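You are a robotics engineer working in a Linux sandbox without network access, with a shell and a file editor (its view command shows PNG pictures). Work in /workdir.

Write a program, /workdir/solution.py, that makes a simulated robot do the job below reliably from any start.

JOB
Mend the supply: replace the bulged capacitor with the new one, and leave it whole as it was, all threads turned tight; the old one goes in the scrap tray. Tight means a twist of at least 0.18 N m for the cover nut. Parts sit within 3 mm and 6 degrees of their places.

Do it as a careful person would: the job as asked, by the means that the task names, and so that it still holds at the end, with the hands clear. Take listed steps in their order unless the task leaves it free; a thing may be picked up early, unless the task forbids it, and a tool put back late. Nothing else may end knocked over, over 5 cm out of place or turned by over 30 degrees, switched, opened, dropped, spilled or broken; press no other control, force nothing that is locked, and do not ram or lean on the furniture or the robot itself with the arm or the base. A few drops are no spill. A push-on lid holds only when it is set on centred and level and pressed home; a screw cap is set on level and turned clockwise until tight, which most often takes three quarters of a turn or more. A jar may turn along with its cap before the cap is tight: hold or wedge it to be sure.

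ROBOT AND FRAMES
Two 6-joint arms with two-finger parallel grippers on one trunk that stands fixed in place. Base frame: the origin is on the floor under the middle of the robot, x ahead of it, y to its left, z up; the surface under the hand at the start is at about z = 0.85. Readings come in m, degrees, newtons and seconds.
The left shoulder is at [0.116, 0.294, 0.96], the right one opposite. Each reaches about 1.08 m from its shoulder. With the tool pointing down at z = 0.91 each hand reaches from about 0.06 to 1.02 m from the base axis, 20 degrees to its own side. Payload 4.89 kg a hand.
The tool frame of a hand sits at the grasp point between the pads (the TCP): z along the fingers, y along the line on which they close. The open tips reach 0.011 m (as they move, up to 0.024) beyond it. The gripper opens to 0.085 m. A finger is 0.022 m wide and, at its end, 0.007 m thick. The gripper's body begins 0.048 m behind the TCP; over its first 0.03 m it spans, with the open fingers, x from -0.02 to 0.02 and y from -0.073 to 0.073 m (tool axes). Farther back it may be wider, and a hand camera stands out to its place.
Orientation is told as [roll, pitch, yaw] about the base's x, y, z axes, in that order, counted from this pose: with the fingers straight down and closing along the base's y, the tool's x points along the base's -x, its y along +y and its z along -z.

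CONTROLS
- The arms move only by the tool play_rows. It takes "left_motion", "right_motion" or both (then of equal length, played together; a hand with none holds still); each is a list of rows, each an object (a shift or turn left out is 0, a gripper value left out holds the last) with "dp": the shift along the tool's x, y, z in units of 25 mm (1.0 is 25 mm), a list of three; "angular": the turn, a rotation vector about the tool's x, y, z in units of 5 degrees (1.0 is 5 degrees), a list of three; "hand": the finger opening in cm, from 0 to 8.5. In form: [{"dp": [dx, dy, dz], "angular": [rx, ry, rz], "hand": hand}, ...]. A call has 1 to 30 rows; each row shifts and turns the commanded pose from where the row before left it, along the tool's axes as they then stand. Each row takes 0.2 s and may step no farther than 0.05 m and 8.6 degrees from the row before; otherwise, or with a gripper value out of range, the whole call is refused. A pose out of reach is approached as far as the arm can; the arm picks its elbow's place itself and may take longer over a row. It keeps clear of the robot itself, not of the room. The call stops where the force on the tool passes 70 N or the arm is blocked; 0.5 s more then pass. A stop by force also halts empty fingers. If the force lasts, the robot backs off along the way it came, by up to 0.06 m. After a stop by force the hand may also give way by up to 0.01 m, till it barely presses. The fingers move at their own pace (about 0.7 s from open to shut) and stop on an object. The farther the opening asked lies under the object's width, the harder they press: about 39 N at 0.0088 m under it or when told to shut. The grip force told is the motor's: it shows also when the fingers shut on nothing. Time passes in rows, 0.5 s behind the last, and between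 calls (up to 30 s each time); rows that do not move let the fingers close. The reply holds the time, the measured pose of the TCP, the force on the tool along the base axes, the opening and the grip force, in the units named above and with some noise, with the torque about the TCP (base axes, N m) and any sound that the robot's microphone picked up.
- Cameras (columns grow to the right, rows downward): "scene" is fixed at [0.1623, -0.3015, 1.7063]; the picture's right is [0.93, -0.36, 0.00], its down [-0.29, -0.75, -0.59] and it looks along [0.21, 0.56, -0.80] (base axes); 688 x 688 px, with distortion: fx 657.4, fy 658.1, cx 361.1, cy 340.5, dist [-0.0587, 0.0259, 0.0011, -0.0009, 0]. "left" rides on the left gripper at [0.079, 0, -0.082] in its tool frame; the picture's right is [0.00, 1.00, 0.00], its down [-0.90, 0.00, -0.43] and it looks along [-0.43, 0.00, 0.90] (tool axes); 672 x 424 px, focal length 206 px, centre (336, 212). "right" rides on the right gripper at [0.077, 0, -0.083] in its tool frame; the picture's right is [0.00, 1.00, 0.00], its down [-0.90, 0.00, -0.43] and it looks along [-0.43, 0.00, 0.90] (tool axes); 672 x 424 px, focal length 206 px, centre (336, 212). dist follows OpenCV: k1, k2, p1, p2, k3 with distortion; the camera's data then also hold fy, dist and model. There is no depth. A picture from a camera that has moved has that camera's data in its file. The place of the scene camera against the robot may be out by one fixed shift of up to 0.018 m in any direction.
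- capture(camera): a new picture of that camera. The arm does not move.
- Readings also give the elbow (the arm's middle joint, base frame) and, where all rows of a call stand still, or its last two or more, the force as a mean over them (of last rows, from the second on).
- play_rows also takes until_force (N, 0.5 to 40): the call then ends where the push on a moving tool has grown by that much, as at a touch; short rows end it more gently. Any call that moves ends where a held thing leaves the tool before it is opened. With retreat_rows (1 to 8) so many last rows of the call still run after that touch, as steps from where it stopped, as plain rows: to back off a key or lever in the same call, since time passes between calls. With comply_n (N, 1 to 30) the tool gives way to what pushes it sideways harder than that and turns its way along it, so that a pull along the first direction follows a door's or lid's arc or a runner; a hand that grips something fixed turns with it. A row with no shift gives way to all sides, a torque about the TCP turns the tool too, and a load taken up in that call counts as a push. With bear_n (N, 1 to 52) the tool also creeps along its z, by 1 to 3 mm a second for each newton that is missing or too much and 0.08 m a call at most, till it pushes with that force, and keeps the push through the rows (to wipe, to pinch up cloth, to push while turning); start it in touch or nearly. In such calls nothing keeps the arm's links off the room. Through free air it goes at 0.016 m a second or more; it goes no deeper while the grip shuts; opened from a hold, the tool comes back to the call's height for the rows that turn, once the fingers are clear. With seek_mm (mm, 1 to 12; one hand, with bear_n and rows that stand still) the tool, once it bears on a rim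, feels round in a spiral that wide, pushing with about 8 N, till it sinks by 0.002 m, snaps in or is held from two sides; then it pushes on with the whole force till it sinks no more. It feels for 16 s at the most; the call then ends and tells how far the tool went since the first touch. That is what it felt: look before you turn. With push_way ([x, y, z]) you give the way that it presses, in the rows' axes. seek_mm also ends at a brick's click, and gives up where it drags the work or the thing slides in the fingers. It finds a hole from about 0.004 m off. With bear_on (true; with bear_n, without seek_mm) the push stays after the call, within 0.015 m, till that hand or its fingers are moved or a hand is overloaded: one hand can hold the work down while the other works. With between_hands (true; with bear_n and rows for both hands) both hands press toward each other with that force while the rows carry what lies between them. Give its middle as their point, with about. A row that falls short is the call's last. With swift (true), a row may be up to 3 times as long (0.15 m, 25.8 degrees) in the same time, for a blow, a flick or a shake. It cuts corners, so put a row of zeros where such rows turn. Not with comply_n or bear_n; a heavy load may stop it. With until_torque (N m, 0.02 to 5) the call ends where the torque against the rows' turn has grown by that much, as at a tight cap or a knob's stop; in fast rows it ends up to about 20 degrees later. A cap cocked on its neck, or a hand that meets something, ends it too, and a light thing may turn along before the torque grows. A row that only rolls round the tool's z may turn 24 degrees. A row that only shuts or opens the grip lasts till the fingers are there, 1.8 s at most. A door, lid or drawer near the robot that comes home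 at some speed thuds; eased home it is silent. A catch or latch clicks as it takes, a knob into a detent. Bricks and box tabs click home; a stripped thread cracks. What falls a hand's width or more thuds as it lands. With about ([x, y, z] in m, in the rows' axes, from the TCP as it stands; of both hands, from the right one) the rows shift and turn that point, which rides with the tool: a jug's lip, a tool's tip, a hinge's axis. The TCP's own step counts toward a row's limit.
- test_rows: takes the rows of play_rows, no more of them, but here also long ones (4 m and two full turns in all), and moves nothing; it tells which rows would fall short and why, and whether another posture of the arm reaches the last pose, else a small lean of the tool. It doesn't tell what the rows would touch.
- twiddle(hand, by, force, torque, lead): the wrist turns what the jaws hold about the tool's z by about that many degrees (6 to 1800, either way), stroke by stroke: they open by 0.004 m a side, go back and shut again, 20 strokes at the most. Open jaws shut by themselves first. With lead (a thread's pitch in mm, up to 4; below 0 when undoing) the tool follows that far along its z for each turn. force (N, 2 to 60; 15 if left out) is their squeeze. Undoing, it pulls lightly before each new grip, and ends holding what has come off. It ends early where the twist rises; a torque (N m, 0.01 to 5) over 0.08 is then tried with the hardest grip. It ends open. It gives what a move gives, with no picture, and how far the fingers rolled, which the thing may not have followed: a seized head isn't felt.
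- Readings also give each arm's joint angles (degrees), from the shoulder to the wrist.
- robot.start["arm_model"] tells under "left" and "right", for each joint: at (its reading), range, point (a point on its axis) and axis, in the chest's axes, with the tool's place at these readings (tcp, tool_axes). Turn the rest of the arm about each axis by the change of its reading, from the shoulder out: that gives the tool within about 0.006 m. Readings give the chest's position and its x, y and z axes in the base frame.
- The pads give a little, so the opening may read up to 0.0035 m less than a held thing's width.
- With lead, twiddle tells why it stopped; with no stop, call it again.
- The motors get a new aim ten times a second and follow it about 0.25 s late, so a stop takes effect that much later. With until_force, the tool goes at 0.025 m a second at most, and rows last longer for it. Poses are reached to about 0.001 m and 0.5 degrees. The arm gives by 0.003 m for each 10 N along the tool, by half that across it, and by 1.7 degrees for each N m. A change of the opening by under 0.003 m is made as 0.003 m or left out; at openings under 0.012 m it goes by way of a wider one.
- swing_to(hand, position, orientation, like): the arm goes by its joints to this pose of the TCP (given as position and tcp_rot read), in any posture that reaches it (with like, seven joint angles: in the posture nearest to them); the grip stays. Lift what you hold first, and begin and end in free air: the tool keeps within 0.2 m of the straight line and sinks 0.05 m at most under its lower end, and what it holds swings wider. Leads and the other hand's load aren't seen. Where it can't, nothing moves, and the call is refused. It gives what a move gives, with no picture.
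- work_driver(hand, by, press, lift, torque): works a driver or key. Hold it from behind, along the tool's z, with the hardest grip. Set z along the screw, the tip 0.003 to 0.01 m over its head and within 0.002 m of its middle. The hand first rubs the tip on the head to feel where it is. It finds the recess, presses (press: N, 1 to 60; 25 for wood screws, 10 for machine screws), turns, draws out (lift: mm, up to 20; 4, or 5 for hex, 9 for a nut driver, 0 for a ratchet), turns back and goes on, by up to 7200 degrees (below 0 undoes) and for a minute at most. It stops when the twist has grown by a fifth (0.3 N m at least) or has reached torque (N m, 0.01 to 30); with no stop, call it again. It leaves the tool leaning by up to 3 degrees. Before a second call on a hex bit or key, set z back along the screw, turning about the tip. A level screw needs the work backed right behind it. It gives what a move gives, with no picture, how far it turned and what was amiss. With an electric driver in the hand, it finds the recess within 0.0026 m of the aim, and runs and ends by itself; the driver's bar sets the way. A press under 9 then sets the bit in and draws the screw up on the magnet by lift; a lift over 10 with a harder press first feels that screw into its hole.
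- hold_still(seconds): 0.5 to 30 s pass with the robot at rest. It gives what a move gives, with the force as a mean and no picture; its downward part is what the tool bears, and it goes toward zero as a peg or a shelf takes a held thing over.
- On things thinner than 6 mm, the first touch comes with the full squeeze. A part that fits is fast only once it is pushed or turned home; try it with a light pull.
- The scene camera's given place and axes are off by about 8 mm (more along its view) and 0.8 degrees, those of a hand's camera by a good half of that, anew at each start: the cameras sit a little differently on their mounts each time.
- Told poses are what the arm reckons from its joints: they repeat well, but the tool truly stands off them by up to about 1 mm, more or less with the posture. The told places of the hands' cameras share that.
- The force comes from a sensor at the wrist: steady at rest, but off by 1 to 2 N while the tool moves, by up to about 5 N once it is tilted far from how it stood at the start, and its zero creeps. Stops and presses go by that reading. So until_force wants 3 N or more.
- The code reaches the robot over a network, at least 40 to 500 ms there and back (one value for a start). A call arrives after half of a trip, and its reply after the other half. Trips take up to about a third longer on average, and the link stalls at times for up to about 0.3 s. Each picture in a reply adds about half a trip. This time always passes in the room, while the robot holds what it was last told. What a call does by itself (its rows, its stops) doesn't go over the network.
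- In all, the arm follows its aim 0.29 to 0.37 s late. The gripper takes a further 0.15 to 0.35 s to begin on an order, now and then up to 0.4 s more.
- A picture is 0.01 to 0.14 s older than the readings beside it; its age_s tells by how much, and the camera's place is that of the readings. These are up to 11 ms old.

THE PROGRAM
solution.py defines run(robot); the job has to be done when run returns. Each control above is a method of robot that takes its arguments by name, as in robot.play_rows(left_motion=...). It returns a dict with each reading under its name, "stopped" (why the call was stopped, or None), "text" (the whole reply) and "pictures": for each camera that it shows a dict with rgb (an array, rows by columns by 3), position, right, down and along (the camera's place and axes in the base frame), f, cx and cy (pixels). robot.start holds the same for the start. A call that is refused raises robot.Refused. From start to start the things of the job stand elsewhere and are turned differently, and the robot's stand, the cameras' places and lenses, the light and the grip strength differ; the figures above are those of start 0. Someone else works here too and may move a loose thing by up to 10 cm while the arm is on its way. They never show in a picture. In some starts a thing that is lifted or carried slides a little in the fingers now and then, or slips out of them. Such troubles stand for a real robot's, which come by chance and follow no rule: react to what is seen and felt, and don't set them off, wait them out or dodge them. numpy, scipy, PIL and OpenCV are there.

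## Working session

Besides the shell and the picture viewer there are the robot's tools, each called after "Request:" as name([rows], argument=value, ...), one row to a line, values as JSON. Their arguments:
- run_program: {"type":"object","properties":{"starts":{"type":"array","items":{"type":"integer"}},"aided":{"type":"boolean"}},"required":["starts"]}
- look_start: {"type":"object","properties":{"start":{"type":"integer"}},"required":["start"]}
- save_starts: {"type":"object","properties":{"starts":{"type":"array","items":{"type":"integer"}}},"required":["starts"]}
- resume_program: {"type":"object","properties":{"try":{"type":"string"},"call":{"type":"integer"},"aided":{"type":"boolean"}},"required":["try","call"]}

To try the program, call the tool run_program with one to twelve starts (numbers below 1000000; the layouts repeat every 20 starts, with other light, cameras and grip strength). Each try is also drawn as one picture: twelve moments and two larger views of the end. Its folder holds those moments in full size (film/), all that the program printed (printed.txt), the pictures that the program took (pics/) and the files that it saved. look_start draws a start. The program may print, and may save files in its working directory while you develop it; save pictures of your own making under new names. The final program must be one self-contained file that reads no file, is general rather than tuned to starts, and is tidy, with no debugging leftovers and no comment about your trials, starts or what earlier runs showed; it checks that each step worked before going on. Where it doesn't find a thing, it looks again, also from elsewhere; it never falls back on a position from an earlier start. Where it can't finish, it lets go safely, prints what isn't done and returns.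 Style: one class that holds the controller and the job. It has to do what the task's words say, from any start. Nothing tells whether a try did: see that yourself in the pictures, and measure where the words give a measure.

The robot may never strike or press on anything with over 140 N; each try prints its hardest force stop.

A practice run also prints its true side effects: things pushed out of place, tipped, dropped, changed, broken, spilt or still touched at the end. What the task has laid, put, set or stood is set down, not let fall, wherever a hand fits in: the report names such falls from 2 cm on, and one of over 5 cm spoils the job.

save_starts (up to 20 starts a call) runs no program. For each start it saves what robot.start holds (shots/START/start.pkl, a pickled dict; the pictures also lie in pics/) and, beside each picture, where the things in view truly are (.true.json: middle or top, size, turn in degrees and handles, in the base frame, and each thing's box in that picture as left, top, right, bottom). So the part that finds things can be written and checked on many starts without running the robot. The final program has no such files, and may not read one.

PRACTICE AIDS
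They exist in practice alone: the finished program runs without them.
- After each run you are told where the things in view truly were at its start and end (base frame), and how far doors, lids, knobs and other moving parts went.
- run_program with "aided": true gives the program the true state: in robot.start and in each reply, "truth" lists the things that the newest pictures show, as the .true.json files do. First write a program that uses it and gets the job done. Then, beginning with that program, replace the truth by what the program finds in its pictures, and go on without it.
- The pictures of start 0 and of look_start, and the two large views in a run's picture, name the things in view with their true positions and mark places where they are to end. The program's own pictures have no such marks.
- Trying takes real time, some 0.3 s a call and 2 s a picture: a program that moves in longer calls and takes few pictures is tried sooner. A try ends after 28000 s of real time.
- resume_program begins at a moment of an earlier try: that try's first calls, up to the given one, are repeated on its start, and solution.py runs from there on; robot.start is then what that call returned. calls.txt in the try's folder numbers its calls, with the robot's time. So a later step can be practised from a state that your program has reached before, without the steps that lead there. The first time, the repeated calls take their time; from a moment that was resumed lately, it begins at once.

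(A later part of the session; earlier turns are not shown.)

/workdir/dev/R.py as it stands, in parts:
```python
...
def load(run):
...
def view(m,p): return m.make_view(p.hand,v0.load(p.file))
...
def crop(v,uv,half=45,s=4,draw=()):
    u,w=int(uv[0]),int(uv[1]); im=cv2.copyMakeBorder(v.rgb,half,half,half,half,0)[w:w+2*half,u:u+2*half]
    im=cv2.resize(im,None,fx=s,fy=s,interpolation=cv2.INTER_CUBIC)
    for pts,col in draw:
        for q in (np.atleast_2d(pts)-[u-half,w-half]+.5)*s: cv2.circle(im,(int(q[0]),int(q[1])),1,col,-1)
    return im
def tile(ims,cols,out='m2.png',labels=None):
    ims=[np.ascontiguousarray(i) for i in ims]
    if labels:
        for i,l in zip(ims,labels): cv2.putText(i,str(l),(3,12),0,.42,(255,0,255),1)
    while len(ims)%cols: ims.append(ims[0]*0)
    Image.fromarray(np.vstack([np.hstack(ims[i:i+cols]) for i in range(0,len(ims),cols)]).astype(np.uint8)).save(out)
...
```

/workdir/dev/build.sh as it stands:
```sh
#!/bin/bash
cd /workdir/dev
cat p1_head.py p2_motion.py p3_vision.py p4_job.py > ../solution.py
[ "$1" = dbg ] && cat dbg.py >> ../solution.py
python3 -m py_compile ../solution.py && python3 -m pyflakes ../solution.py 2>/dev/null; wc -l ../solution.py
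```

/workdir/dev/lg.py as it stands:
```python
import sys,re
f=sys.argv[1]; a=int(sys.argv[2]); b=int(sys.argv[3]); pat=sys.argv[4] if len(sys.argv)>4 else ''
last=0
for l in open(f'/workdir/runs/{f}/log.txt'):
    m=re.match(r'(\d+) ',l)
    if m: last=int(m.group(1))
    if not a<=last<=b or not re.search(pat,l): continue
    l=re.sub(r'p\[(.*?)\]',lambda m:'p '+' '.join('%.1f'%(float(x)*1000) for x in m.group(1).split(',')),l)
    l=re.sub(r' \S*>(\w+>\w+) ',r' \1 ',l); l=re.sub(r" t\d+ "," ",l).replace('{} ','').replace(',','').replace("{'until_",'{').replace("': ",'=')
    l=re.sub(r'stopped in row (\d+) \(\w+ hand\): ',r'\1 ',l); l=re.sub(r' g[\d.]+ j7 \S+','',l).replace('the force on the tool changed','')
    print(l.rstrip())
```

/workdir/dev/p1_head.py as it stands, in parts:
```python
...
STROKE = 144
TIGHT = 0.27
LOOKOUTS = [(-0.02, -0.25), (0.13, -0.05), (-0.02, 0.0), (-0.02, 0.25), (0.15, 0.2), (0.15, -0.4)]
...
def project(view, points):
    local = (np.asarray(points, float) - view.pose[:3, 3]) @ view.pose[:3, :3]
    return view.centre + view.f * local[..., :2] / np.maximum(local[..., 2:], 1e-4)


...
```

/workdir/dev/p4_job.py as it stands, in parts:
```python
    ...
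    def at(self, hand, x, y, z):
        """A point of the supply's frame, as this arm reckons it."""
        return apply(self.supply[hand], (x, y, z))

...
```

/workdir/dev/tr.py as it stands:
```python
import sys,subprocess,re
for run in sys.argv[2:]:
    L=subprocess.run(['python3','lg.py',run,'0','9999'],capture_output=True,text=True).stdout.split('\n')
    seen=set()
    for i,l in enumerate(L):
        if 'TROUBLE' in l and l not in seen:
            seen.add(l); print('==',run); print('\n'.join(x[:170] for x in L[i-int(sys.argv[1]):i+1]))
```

Request:
run_program(starts=[25,26,40,28,29,30], aided=true)

```text
start 25: the program ran to its end; ended at 728 s after 322 calls; force stops 0; side effects: none; picture: runs/024_start25/film.png
truly, at the start (base frame, m): capacitor cover middle [0.466, -0.04, 0.908], turned -90.0 degrees; smoothing capacitor middle [0.466, 0.006, 0.89], turned -90.0 degrees; new capacitor middle [0.567, -0.188, 0.862], turned -77.0 degrees; smoothing capacitor middle [0.466, -0.086, 0.89], turned -90.0 degrees; cover nut middle [0.466, 0.042, 0.928], turned -90.0 degrees; cover nut middle [0.466, -0.122, 0.928], turned -90.0 degrees; bulged capacitor middle [0.466, -0.04, 0.89], turned -90.0 degrees; scrap tray top [0.496, 0.161, 0.854], turned -99.0 degrees; small foam holder middle [0.494, -0.248, 0.86], turned -74.0 degrees; tester cover middle [0.664, -0.178, 0.92], turned to -0.0 degrees (shut 0.0, open 100.0); tester start key middle [0.658, -0.265, 0.902], slid to -0.0 (shut 0.0, open 0.002); tester switch middle [0.655, -0.313, 0.908], slid to 0.0 (shut 0.0, open 0.014); printer switch middle [0.683, 0.167, 0.913], slid to 0.0 (shut 0.0, open 0.014); print key middle [0.681, 0.235, 0.907], slid to -0.0 (shut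 0.0, open 0.002); scrap tray middle [0.496, 0.161, 0.863], turned -99.0 degrees; tester dial middle [0.718, -0.275, 0.909], turned to 0.0 degrees (shut 0.0, open 120.0)
truly, at the end (base frame, m): capacitor cover middle [0.465, -0.041, 0.908], turned -90.0 degrees; smoothing capacitor middle [0.466, 0.006, 0.89], turned -90.0 degrees; new capacitor middle [0.466, -0.04, 0.89], turned -90.0 degrees; smoothing capacitor middle [0.466, -0.086, 0.89], turned -90.0 degrees; cover nut middle [0.466, 0.042, 0.928], turned 107.0 degrees; cover nut middle [0.466, -0.122, 0.928], turned 91.0 degrees; bulged capacitor middle [0.492, 0.142, 0.867], turned -10.0 degrees; scrap tray top [0.496, 0.16, 0.854], turned -99.0 degrees; tester switch middle [0.655, -0.313, 0.908], slid to 0.0 (shut 0.0, open 0.014); 1000 microfarad 16 volt radial capacitor middle [0.67, 0.401, 0.86], turned 0.0 degrees; small foam holder middle [0.494, -0.248, 0.86], turned -74.0 degrees; 1000 microfarad 16 volt radial capacitor middle [0.67, 0.375, 0.86], turned 8.0 degrees; reject tray middle [0.67, 0.375, 0.861], turned -90.0 degrees; lot card middle [0.67, 0.57, 0.85], turned -90.0 degrees; 1000 microfarad 16 volt radial capacitor middle [0.67, 0.349, 0.86], turned 16.0 degrees; tester start key middle [0.658, -0.265, 0.902], slid to -0.0 (shut 0.0, open 0.002)
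truly, parts that move: tester cover turns from 0 (shut) to 100 (open) degrees: -0 at the start, -0 to -0 on the way, -0 at the end; tester start key slides from 0 (shut) to 2 (open) mm: -0 at the start, -0 to -0 on the way, -0 at the end; tester switch slides from 0 (shut) to 14 (open) mm: 0 at the start, 0 to 0 on the way, 0 at the end; printer switch slides from 0 (shut) to 14 (open) mm: 0 at the start, 0 to 0 on the way, 0 at the end; print key slides from 0 (shut) to 2 (open) mm: -0 at the start, -0 to -0 on the way, -0 at the end; tester dial turns from 0 (shut) to 120 (open) degrees: 0 at the start, 0 to 0 on the way, 0 at the end; parts scale tare button slides from 0 (shut) to 2 (open) mm: -0 at the start, -0 to -0 on the way, -0 at the end; printer lid turns from 0 (shut) to 100 (open) degrees: -0 at the start, -0 to -0 on the way, -0 at the end
Done.

start 26: the program ran to its end; ended at 745 s after 332 calls; force stops 0; side effects: none; picture: runs/024_start26/film.png
truly, at the start (base frame, m): capacitor cover middle [0.316, 0.06, 0.908], turned -90.0 degrees; smoothing capacitor middle [0.316, 0.106, 0.89], turned -90.0 degrees; new capacitor middle [0.25, -0.042, 0.862], turned -135.0 degrees; smoothing capacitor middle [0.316, 0.014, 0.89], turned -90.0 degrees; cover nut middle [0.316, 0.142, 0.928], turned -90.0 degrees; cover nut middle [0.316, -0.022, 0.928], turned -90.0 degrees; bulged capacitor middle [0.316, 0.06, 0.89], turned -90.0 degrees; scrap tray top [0.358, 0.311, 0.854], turned -114.0 degrees; print key middle [0.531, 0.335, 0.907], slid to -0.0 (shut 0.0, open 0.002); 1000 microfarad 16 volt radial capacitor middle [0.52, 0.475, 0.86], turned 8.0 degrees; 1000 microfarad 16 volt radial capacitor middle [0.52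, 0.449, 0.86], turned 16.0 degrees; 1000 microfarad 16 volt radial capacitor middle [0.52, 0.501, 0.86], turned 0.0 degrees; reject tray middle [0.52, 0.475, 0.861], turned -90.0 degrees; printer switch middle [0.533, 0.267, 0.913], slid to 0.0 (shut 0.0, open 0.014); printer lid middle [0.603, 0.3, 0.908], turned to -0.0 degrees (shut 0.0, open 100.0); tester cover middle [0.514, -0.078, 0.92], turned to -0.0 degrees (shut 0.0, open 100.0)
truly, at the end (base frame, m): capacitor cover middle [0.316, 0.06, 0.908], turned -90.0 degrees; smoothing capacitor middle [0.316, 0.106, 0.89], turned -90.0 degrees; new capacitor middle [0.316, 0.06, 0.89], turned -90.0 degrees; smoothing capacitor middle [0.316, 0.014, 0.89], turned -90.0 degrees; cover nut middle [0.316, 0.142, 0.928], turned 133.0 degrees; cover nut middle [0.316, -0.022, 0.928], turned 113.0 degrees; bulged capacitor middle [0.349, 0.293, 0.867], turned -23.0 degrees; scrap tray top [0.358, 0.311, 0.854], turned -114.0 degrees; print key middle [0.531, 0.335, 0.907], slid to -0.0 (shut 0.0, open 0.002); 1000 microfarad 16 volt radial capacitor middle [0.52, 0.475, 0.86], turned 8.0 degrees; 1000 microfarad 16 volt radial capacitor middle [0.52, 0.501, 0.86], turned 0.0 degrees; 1000 microfarad 16 volt radial capacitor middle [0.52, 0.449, 0.86], turned 16.0 degrees; reject tray middle [0.52, 0.475, 0.861], turned -90.0 degrees; printer switch middle [0.533, 0.267, 0.913], slid to 0.0 (shut 0.0, open 0.014); printer lid middle [0.603, 0.3, 0.908], turned to -0.0 degrees (shut 0.0, open 100.0); weighing tray middle [0.625, 0.475, 0.861], turned -90.0 degrees
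truly, parts that move: print key slides from 0 (shut) to 2 (open) mm: -0 at the start, -0 to -0 on the way, -0 at the end; printer switch slides from 0 (shut) to 14 (open) mm: 0 at the start, 0 to 0 on the way, 0 at the end; printer lid turns from 0 (shut) to 100 (open) degrees: -0 at the start, -0 to -0 on the way, -0 at the end; tester cover turns from 0 (shut) to 100 (open) degrees: -0 at the start, -0 to -0 on the way, -0 at the end; parts scale tare button slides from 0 (shut) to 2 (open) mm: -0 at the start, -0 to -0 on the way, -0 at the end; tester start key slides from 0 (shut) to 2 (open) mm: -0 at the start, -0 to -0 on the way, -0 at the end; tester switch slides from 0 (shut) to 14 (open) mm: 0 at the start, 0 to 0 on the way, 0 at the end; tester dial turns from 0 (shut) to 120 (open) degrees: 0 at the start, 0 to 0 on the way, 0 at the end
Done.

start 40: the program ran to its end; ended at 676 s after 323 calls; force stops 0; side effects: none; picture: runs/024_start40/film.png
truly, at the start (base frame, m): capacitor cover middle [0.366, 0.06, 0.908], turned -90.0 degrees; smoothing capacitor middle [0.366, 0.106, 0.89], turned -90.0 degrees; new capacitor middle [0.284, -0.046, 0.862], turned -28.0 degrees; smoothing capacitor middle [0.366, 0.014, 0.89], turned -90.0 degrees; cover nut middle [0.366, 0.142, 0.928], turned -90.0 degrees; cover nut middle [0.366, -0.022, 0.928], turned -90.0 degrees; bulged capacitor middle [0.366, 0.06, 0.89], turned -90.0 degrees; scrap tray top [0.428, 0.281, 0.854], turned 121.0 degrees; print key middle [0.581, 0.335, 0.907], slid to -0.0 (shut 0.0, open 0.002); printer switch middle [0.583, 0.267, 0.913], slid to 0.0 (shut 0.0, open 0.014); scrap tray middle [0.428, 0.281, 0.863], turned 121.0 degrees;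 printer lid middle [0.653, 0.3, 0.908], turned to -0.0 degrees (shut 0.0, open 100.0); 1000 microfarad 16 volt radial capacitor middle [0.57, 0.449, 0.86], turned 16.0 degrees; label printer middle [0.611, 0.3, 0.877], turned -90.0 degrees; tester cover middle [0.564, -0.078, 0.92], turned to -0.0 degrees (shut 0.0, open 100.0); 1000 microfarad 16 volt radial capacitor middle [0.57, 0.475, 0.86], turned 8.0 degrees
truly, at the end (base frame, m): capacitor cover middle [0.366, 0.059, 0.908], turned -90.0 degrees; smoothing capacitor middle [0.366, 0.106, 0.89], turned -90.0 degrees; new capacitor middle [0.366, 0.06, 0.89], turned -90.0 degrees; smoothing capacitor middle [0.366, 0.014, 0.89], turned -90.0 degrees; cover nut middle [0.366, 0.142, 0.928], turned 135.0 degrees; cover nut middle [0.366, -0.022, 0.928], turned 117.0 degrees; bulged capacitor middle [0.438, 0.263, 0.867], turned -149.0 degrees; scrap tray top [0.428, 0.281, 0.854], turned 121.0 degrees; print key middle [0.581, 0.335, 0.907], slid to -0.0 (shut 0.0, open 0.002); 1000 microfarad 16 volt radial capacitor middle [0.57, 0.475, 0.86], turned 8.0 degrees; 1000 microfarad 16 volt radial capacitor middle [0.57, 0.501, 0.86], turned 0.0 degrees; 1000 microfarad 16 volt radial capacitor middle [0.57, 0.449, 0.86], turned 16.0 degrees; reject tray middle [0.57, 0.475, 0.861], turned -90.0 degrees; printer switch middle [0.583, 0.267, 0.913], slid to 0.0 (shut 0.0, open 0.014); scrap tray middle [0.428, 0.281, 0.863], turned 121.0 degrees; printer lid middle [0.653, 0.3, 0.908], turned to -0.0 degrees (shut 0.0, open 100.0)
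truly, parts that move: print key slides from 0 (shut) to 2 (open) mm: -0 at the start, -0 to -0 on the way, -0 at the end; printer switch slides from 0 (shut) to 14 (open) mm: 0 at the start, 0 to 0 on the way, 0 at the end; printer lid turns from 0 (shut) to 100 (open) degrees: -0 at the start, -0 to -0 on the way, -0 at the end; tester cover turns from 0 (shut) to 100 (open) degrees: -0 at the start, -0 to -0 on the way, -0 at the end; parts scale tare button slides from 0 (shut) to 2 (open) mm: -0 at the start, -0 to -0 on the way, -0 at the end; tester start key slides from 0 (shut) to 2 (open) mm: -0 at the start, -0 to -0 on the way, -0 at the end; tester switch slides from 0 (shut) to 14 (open) mm: 0 at the start, 0 to 0 on the way, 0 at the end; tester dial turns from 0 (shut) to 120 (open) degrees: 0 at the start, 0 to 0 on the way, 0 at the end
Done.

start 28: the program ran to its end; ended at 751 s after 336 calls; force stops 0; side effects: none; picture: runs/024_start28/film.png
truly, at the start (base frame, m): capacitor cover middle [0.466, 0.01, 0.908], turned -90.0 degrees; smoothing capacitor middle [0.466, 0.056, 0.89], turned -90.0 degrees; new capacitor middle [0.456, -0.234, 0.862], turned 175.0 degrees; smoothing capacitor middle [0.466, -0.036, 0.89], turned -90.0 degrees; cover nut middle [0.466, 0.092, 0.928], turned -90.0 degrees; cover nut middle [0.466, -0.072, 0.928], turned -90.0 degrees; bulged capacitor middle [0.466, 0.01, 0.89], turned -90.0 degrees; scrap tray top [0.463, 0.216, 0.854], turned -74.0 degrees; print key middle [0.681, 0.285, 0.907], slid to -0.0 (shut 0.0, open 0.002); printer switch middle [0.683, 0.217, 0.913], slid to 0.0 (shut 0.0, open 0.014); tester switch middle [0.655, -0.263, 0.908], slid to 0.0 (shut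 0.0, open 0.014); tester start key middle [0.658, -0.215, 0.902], slid to -0.0 (shut 0.0, open 0.002); small foam holder middle [0.566, -0.202, 0.86], turned -117.0 degrees; tester cover middle [0.664, -0.128, 0.92], turned to -0.0 degrees (shut 0.0, open 100.0); printer lid middle [0.753, 0.25, 0.908], turned to -0.0 degrees (shut 0.0, open 100.0); label printer middle [0.711, 0.25, 0.877], turned -90.0 degrees
truly, at the end (base frame, m): capacitor cover middle [0.467, 0.011, 0.908], turned -90.0 degrees; smoothing capacitor middle [0.466, 0.056, 0.89], turned -90.0 degrees; new capacitor middle [0.466, 0.01, 0.89], turned -90.0 degrees; smoothing capacitor middle [0.466, -0.036, 0.89], turned -90.0 degrees; cover nut middle [0.466, 0.092, 0.928], turned 128.0 degrees; cover nut middle [0.466, -0.072, 0.928], turned 118.0 degrees; bulged capacitor middle [0.457, 0.234, 0.867], turned -164.0 degrees; scrap tray top [0.463, 0.216, 0.854], turned -74.0 degrees; 1000 microfarad 16 volt radial capacitor middle [0.67, 0.451, 0.86], turned 0.0 degrees; 1000 microfarad 16 volt radial capacitor middle [0.67, 0.425, 0.86], turned 8.0 degrees; reject tray middle [0.67, 0.425, 0.861], turned -90.0 degrees; 1000 microfarad 16 volt radial capacitor middle [0.67, 0.399, 0.86], turned 16.0 degrees; tester switch middle [0.655, -0.263, 0.908], slid to 0.0 (shut 0.0, open 0.014); print key middle [0.681, 0.285, 0.907], slid to -0.0 (shut 0.0, open 0.002); scrap tray middle [0.463, 0.216, 0.863], turned -74.0 degrees; small foam holder middle [0.566, -0.202, 0.86], turned -117.0 degrees
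truly, parts that move: print key slides from 0 (shut) to 2 (open) mm: -0 at the start, -0 to -0 on the way, -0 at the end; printer switch slides from 0 (shut) to 14 (open) mm: 0 at the start, 0 to 0 on the way, 0 at the end; tester switch slides from 0 (shut) to 14 (open) mm: 0 at the start, 0 to 0 on the way, 0 at the end; tester start key slides from 0 (shut) to 2 (open) mm: -0 at the start, -0 to -0 on the way, -0 at the end; tester cover turns from 0 (shut) to 100 (open) degrees: -0 at the start, -0 to -0 on the way, -0 at the end; printer lid turns from 0 (shut) to 100 (open) degrees: -0 at the start, -0 to -0 on the way, -0 at the end; tester dial turns from 0 (shut) to 120 (open) degrees: 0 at the start, 0 to 0 on the way, 0 at the end; parts scale tare button slides from 0 (shut) to 2 (open) mm: -0 at the start, -0 to -0 on the way, -0 at the end
Trouble: the new capacitor slipped out of the right hand
Done.

start 29: the program ran to its end; ended at 742 s after 314 calls; force stops 0; side effects: none; picture: runs/024_start29/film.png
truly, at the start (base frame, m): capacitor cover middle [0.516, -0.04, 0.908], turned -90.0 degrees; smoothing capacitor middle [0.516, 0.006, 0.89], turned -90.0 degrees; new capacitor middle [0.609, -0.204, 0.862], turned 147.0 degrees; smoothing capacitor middle [0.516, -0.086, 0.89], turned -90.0 degrees; cover nut middle [0.516, 0.042, 0.928], turned -90.0 degrees; cover nut middle [0.516, -0.122, 0.928], turned -90.0 degrees; bulged capacitor middle [0.516, -0.04, 0.89], turned -90.0 degrees; scrap tray top [0.526, 0.169, 0.854], turned -90.0 degrees; tester switch middle [0.705, -0.313, 0.908], slid to 0.0 (shut 0.0, open 0.014); tester start key middle [0.708, -0.265, 0.902], slid to -0.0 (shut 0.0, open 0.002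); tester dial middle [0.768, -0.275, 0.909], turned to 0.0 degrees (shut 0.0, open 120.0); tester cover middle [0.714, -0.178, 0.92], turned to -0.0 degrees (shut 0.0, open 100.0); small foam holder middle [0.492, -0.238, 0.86], turned -109.0 degrees; capacitor tester middle [0.76, -0.24, 0.9], turned -90.0 degrees; scrap tray middle [0.526, 0.169, 0.863], turned -90.0 degrees; printer switch middle [0.733, 0.167, 0.913], slid to 0.0 (shut 0.0, open 0.014)
truly, at the end (base frame, m): capacitor cover middle [0.515, -0.039, 0.908], turned -90.0 degrees; smoothing capacitor middle [0.516, 0.006, 0.89], turned -90.0 degrees; new capacitor middle [0.516, -0.04, 0.89], turned -90.0 degrees; smoothing capacitor middle [0.516, -0.086, 0.89], turned -90.0 degrees; cover nut middle [0.516, 0.042, 0.928], turned 112.0 degrees; cover nut middle [0.516, -0.122, 0.928], turned 107.0 degrees; bulged capacitor middle [0.541, 0.148, 0.867], turned -175.0 degrees; scrap tray top [0.526, 0.168, 0.854], turned -90.0 degrees; small foam holder middle [0.492, -0.238, 0.86], turned -109.0 degrees; tester switch middle [0.705, -0.313, 0.908], slid to 0.0 (shut 0.0, open 0.014); 1000 microfarad 16 volt radial capacitor middle [0.72, 0.401, 0.86], turned 0.0 degrees; 1000 microfarad 16 volt radial capacitor middle [0.72, 0.375, 0.86], turned 8.0 degrees; reject tray middle [0.72, 0.375, 0.861], turned -90.0 degrees; 1000 microfarad 16 volt radial capacitor middle [0.72, 0.349, 0.86], turned 16.0 degrees; tester start key middle [0.708, -0.265, 0.902], slid to -0.0 (shut 0.0, open 0.002); scrap tray middle [0.526, 0.168, 0.863], turned -90.0 degrees
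truly, parts that move: tester switch slides from 0 (shut) to 14 (open) mm: 0 at the start, 0 to 0 on the way, 0 at the end; tester start key slides from 0 (shut) to 2 (open) mm: -0 at the start, -0 to -0 on the way, -0 at the end; tester dial turns from 0 (shut) to 120 (open) degrees: 0 at the start, 0 to 0 on the way, 0 at the end; tester cover turns from 0 (shut) to 100 (open) degrees: -0 at the start, -0 to -0 on the way, -0 at the end; printer switch slides from 0 (shut) to 14 (open) mm: 0 at the start, 0 to 0 on the way, 0 at the end; parts scale tare button slides from 0 (shut) to 2 (open) mm: -0 at the start, -0 to -0 on the way, -0 at the end; print key slides from 0 (shut) to 2 (open) mm: -0 at the start, -0 to -0 on the way, -0 at the end; printer lid turns from 0 (shut) to 100 (open) degrees: -0 at the start, -0 to -0 on the way, -0 at the end
Done.

start 30: the program ran to its end; ended at 800 s after 383 calls; force stops 0; side effects: none; picture: runs/024_start30/film.png
truly, at the start (base frame, m): capacitor cover middle [0.366, 0.01, 0.908], turned -90.0 degrees; new capacitor middle [0.286, -0.169, 0.862], turned -135.0 degrees; cover nut middle [0.366, 0.092, 0.928], turned -90.0 degrees; cover nut middle [0.366, -0.072, 0.928], turned -90.0 degrees; scrap tray top [0.358, 0.195, 0.854], turned -89.0 degrees; tester cover middle [0.564, -0.128, 0.92], turned to -0.0 degrees (shut 0.0, open 100.0); tester switch middle [0.555, -0.263, 0.908], slid to 0.0 (shut 0.0, open 0.014); tester start key middle [0.558, -0.215, 0.902], slid to -0.0 (shut 0.0, open 0.002); printer switch middle [0.583, 0.217, 0.913], slid to 0.0 (shut 0.0, open 0.014); tester dial middle [0.618, -0.225, 0.909], turned to 0.0 degrees (shut 0.0, open 120.0); print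 key middle [0.581, 0.285, 0.907], slid to -0.0 (shut 0.0, open 0.002); capacitor tester middle [0.61, -0.19, 0.9], turned -90.0 degrees; printer lid middle [0.653, 0.25, 0.908], turned to -0.0 degrees (shut 0.0, open 100.0); small foam holder middle [0.464, -0.187, 0.86], turned -88.0 degrees; label printer middle [0.611, 0.25, 0.877], turned -90.0 degrees; scrap tray middle [0.358, 0.195, 0.863], turned -89.0 degrees
truly, at the end (base frame, m): capacitor cover middle [0.367, 0.011, 0.908], turned -90.0 degrees; smoothing capacitor middle [0.366, 0.056, 0.89], turned -90.0 degrees; new capacitor middle [0.366, 0.01, 0.89], turned -90.0 degrees; smoothing capacitor middle [0.366, -0.036, 0.89], turned -90.0 degrees; cover nut middle [0.372, -0.209, 0.863], turned -85.0 degrees; cover nut middle [0.366, 0.092, 0.928], turned 122.0 degrees; bulged capacitor middle [0.357, 0.213, 0.867], turned -178.0 degrees; scrap tray top [0.358, 0.196, 0.854], turned -89.0 degrees; printer switch middle [0.583, 0.217, 0.913], slid to 0.0 (shut 0.0, open 0.014); printer lid middle [0.653, 0.25, 0.908], turned to -0.0 degrees (shut 0.0, open 100.0); print key middle [0.581, 0.285, 0.907], slid to -0.0 (shut 0.0, open 0.002); label printer middle [0.611, 0.25, 0.877], turned -90.0 degrees; parts scale middle [0.625, 0.05, 0.859], turned -90.0 degrees; 1000 microfarad 16 volt radial capacitor middle [0.57, 0.451, 0.86], turned 0.0 degrees; 1000 microfarad 16 volt radial capacitor middle [0.57, 0.425, 0.86], turned 8.0 degrees; reject tray middle [0.57, 0.425, 0.861], turned -90.0 degrees
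truly, parts that move: tester cover turns from 0 (shut) to 100 (open) degrees: -0 at the start, -0 to -0 on the way, -0 at the end; tester switch slides from 0 (shut) to 14 (open) mm: 0 at the start, 0 to 0 on the way, 0 at the end; tester start key slides from 0 (shut) to 2 (open) mm: -0 at the start, -0 to -0 on the way, -0 at the end; printer switch slides from 0 (shut) to 14 (open) mm: 0 at the start, 0 to 0 on the way, 0 at the end; tester dial turns from 0 (shut) to 120 (open) degrees: 0 at the start, 0 to 0 on the way, 0 at the end; print key slides from 0 (shut) to 2 (open) mm: -0 at the start, -0 to -0 on the way, -0 at the end; printer lid turns from 0 (shut) to 100 (open) degrees: -0 at the start, -0 to -0 on the way, -0 at the end; parts scale tare button slides from 0 (shut) to 2 (open) mm: -0 at the start, -0 to -0 on the way, -0 at the end
Trouble: the new capacitor is no longer where it was
Trouble: the cover slipped out of the right hand
Trouble: the right hand did not get to where it was sent
Trouble: the right nut is not to be seen
Trouble: the right nut is not to be seen
Trouble: the right nut is not to be seen
Trouble: the right nut is not to be seen
Trouble: the right hand did not get to where it was sent
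Not done: tighten the right nut
```

```bash
cd /workdir/dev; grep -h "NOTE tight\|NOTE lean" ../runs/024_*/log.txt | tr '\n' ';'; echo; python3 tr.py 7 024_start28 024_start30 | cut -c1-150
```

```text
NOTE lean 20.0 0.0033;NOTE tight 0.3944 -0.22;NOTE tight 0.3172 -0.28;NOTE lean -0.0 0.0095;NOTE tight 0.4138 -0.25;NOTE tight 0.3969 -0.25;NOTE lean -0.0 0.0095;NOTE lean -0.0 0.0095;NOTE tight 0.4402 -0.25;NOTE tight 0.3927 -0.28;NOTE lean -5.2517 0.0089;NOTE tight 0.4311 -0.22;NOTE tight 0.3977 -0.2;NOTE lean -0.0 0.0095;NOTE lean -0.0 0.0095;NOTE tight 0.4033 -0.25;NOTE lean -0.0 0.0095;NOTE tight 0.4272 -0.19;NOTE tight 0.388 -0.22;
== 024_start28
163 r pick_new>move p 446.6 -233.2 917.6 r[-0.1 0.1 -4.7] F[0.9 0.3 0.7] M[-0.04 0.1 0.0] w0.0452
164 PIC right attempt>plug_in_new>pick_new>look
NOTE hover blue 0.254413
165 r pick_new>feel {force=4.0} p 447.2 -232.7 877.4 r[-0.1 0.0 -4.7] F[0.0 0.6 0.4] M[-0.09 -0.03 0.01] w0.0452
166 r grasp>fingers p 446.9 -232.7 877.5 r[0.2 -0.2 -4.7] F[0.1 0.3 0.7] M[-0.04 0.03 0.0] w0.0248
167 r rise>move p 446.4 -232.8 970.3 r[0.2 -0.2 -4.7] F[0.6 0.6 -0.7] M[-0.09 0.07 0.0] w0.0248
168 r hand_over>move p 462.6 -230.4 970.0 r[0.1 -0.2 74.6] F[0.1 0.2 0.2] M[-0.04 0.0 0.0] w0.0 STOP 11 the held thing left the tool thud
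NOTE TROUBLE the new capacitor slipped out of the right hand
== 024_start30
NOTE across -0.0106 0.0113
NOTE gaps [0.0325 0.0325] [ 0.2895 -0.1657  0.8633] -135.0
NOTE lean -0.0 0.0095
162 r pick_new>move p 281.1 -174.3 987.1 r[-0.1 0.2 45.2] F[-0.3 -0.6 0.7] M[0.11 -0.08 -0.03] w0.0452
163 r pick_new>move p 280.4 -173.8 918.3 r[-0.1 0.2 45.1] F[-1.0 0.1 1.1] M[0.0 -0.16 0.0] w0.0452
164 PIC right attempt>plug_in_new>pick_new>look
NOTE hover blue -0.06798021
NOTE TROUBLE the new capacitor is no longer where it was
== 024_start30
222 r travel>move p 385.3 -367.0 986.2 r[-0.2 -0.2 90.1] F[-0.8 0.2 1.0] M[-0.03 -0.11 -0.02] w0.0684
223 r travel>move p 385.0 -367.8 911.1 r[0.1 0.3 90.0] F[-1.1 -0.5 1.0] M[0.04 -0.17 0.0] w0.0684
224 r reach>feel {force=4.0} p 385.5 -367.7 875.9 r[0.1 0.3 90.0] F[-1.2 -0.2 1.1] M[0.03 -0.17 0.0] w0.0684
225 PIC right attempt>put_on_cover>grip_cover>look
226 r grasp>fingers p 385.5 -367.7 876.0 r[0.0 0.1 90.0] F[-1.2 -0.8 0.9] M[0.07 -0.19 0.0] w0.0441
227 r rise>move p 385.7 -367.9 970.8 r[0.0 0.1 90.0] F[-1.0 0.0 -1.1] M[-0.01 -0.15 -0.02] w0.0441
228 r travel>move p 377.9 -206.7 971.0 r[0.0 0.2 90.0] F[-1.1 -0.7 0.4] M[0.1 -0.16 -0.01] w0.0 STOP 6 the held thing left the tool;
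NOTE TROUBLE the cover slipped out of the right hand
== 024_start30
300 r travel>move p 572.6 -39.3 1127.5 r[-0.1 0.2 0.2] F[-1.1 -0.4 -0.3] M[0.05 -0.17 -0.02] w0.0851
301 PIC right attempt>put_on_nut>fetch_nut>search>look_down_on>look
302 r travel>move p 423.0 10.3 1127.6 r[-0.1 0.0 0.2] F[-0.5 -0.5 0.0] M[0.07 -0.09 -0.02] w0.0851
303 PIC right attempt>put_on_nut>fetch_nut>search>look_down_on>look
304 r travel>move p 592.0 -390.9 1128.2 r[0.0 -0.1 -0.1] F[-0.6 0.7 0.3] M[-0.12 -0.09 -0.01] w0.0851
305 PIC right attempt>put_on_nut>fetch_nut>search>look_down_on>look
306 r travel>move p 593.9 201.3 1126.8 r[0.0 -0.2 -0.2] F[-0.9 -0.5 0.1] M[0.08 -0.15 0.0] w0.0851
NOTE TROUBLE the right hand did not get to where it was sent
== 024_start30
316 PIC right attempt>put_on_nut>fetch_nut>search>look_down_on>look
317 r travel>move p 594.3 -390.1 1127.9 r[0.0 0.3 0.0] F[-0.8 0.1 0.5] M[-0.02 -0.13 -0.01] w0.0851
318 PIC right attempt>put_on_nut>fetch_nut>search>look_down_on>look
319 r travel>move p 590.9 203.6 1127.0 r[0.1 -0.2 0.0] F[-1.0 -0.2 0.3] M[0.03 -0.15 0.0] w0.0851
320 PIC right attempt>put_on_nut>fetch_nut>search>look_down_on>look
321 r travel>move p 423.4 259.6 1128.5 r[0.0 -0.1 -0.1] F[-0.7 -0.2 0.5] M[0.05 -0.11 0.01] w0.0851
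322 PIC right attempt>put_on_nut>fetch_nut>search>look_down_on>look
NOTE TROUBLE the right nut is not to be seen
```

```bash
cd /workdir/dev; python3 - <<'E'
from R import *
m,P=load('024_start30')
ims=[]
p=[p for p in P if 'find_socket' in p.where][0]; v=view(m,p); ims.append(crop(v,project(v,m.at('left',0.02,0,-.04)),150,2))
p=[p for p in P if 'put_on_cover>search' in p.where][1]; v=view(m,p); ims.append(crop(v,project(v,[.372,-.209,.863]),100,3))
print([(t['name'],t['centre'],t.get('yaw'),t.get('tilt')) for t in p.truth if t['name'] in('capacitor cover','cover nut')])
tile(ims,2)
E
```

```text
[('capacitor cover', [0.369, -0.25, 0.864], -89.0, 2), ('cover nut', [0.372, -0.209, 0.863], -85.0, 90), ('cover nut', [0.375, -0.169, 0.858], -43.0, 0)]
```

View /workdir/dev/m2.png

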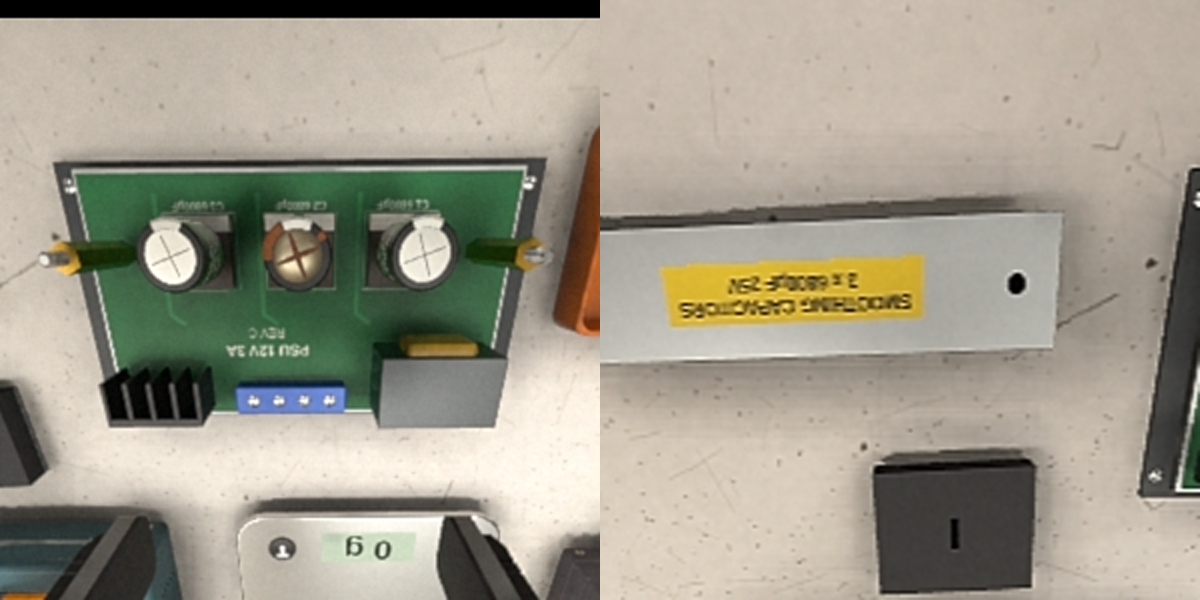

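```bash
cd /workdir/dev; python3 - <<'E'
import pickle
d=pickle.load(open('../runs/024_start30/rec.pkl','rb'))
for r in d['rec']:
    if r['n'] in (306,319): print(r['o']['stopped'], [l for l in r['o']['text'].split('\n') if not l.startswith(('left_','right_','chest'))], r['o']['right_joint angles'], r['o']['left_position'])
E
sed -i 's/^TIGHT = 0.27/TIGHT = 0.30/' p1_head.py; ./build.sh dbg
```

```text
None ['time_s: 655.2', 'right hand out of reach, approached as far as the arm can: row 21 (row 21: joint 3 at its end (1 is at the shoulder); short by 0.009 m and 0.0 degrees)', "right joints allow a turn about the tool's z of: [130.0, -210.0]"] [39.9, 59.4, 0.0, 1.2, 60.8, 90.1, 40.1] [0.4521, 0.4799, 1.1499]
None ['time_s: 682.2', 'right hand out of reach, approached as far as the arm can: row 21 (row 21: joint 3 at its end (1 is at the shoulder); short by 0.007 m and 0.0 degrees)', "right joints allow a turn about the tool's z of: [130.0, -210.0]"] [40.2, 59.5, 0.0, 1.1, 60.7, 90.0, 40.2] [0.4518, 0.48, 1.15]
1174 ../solution.py
```

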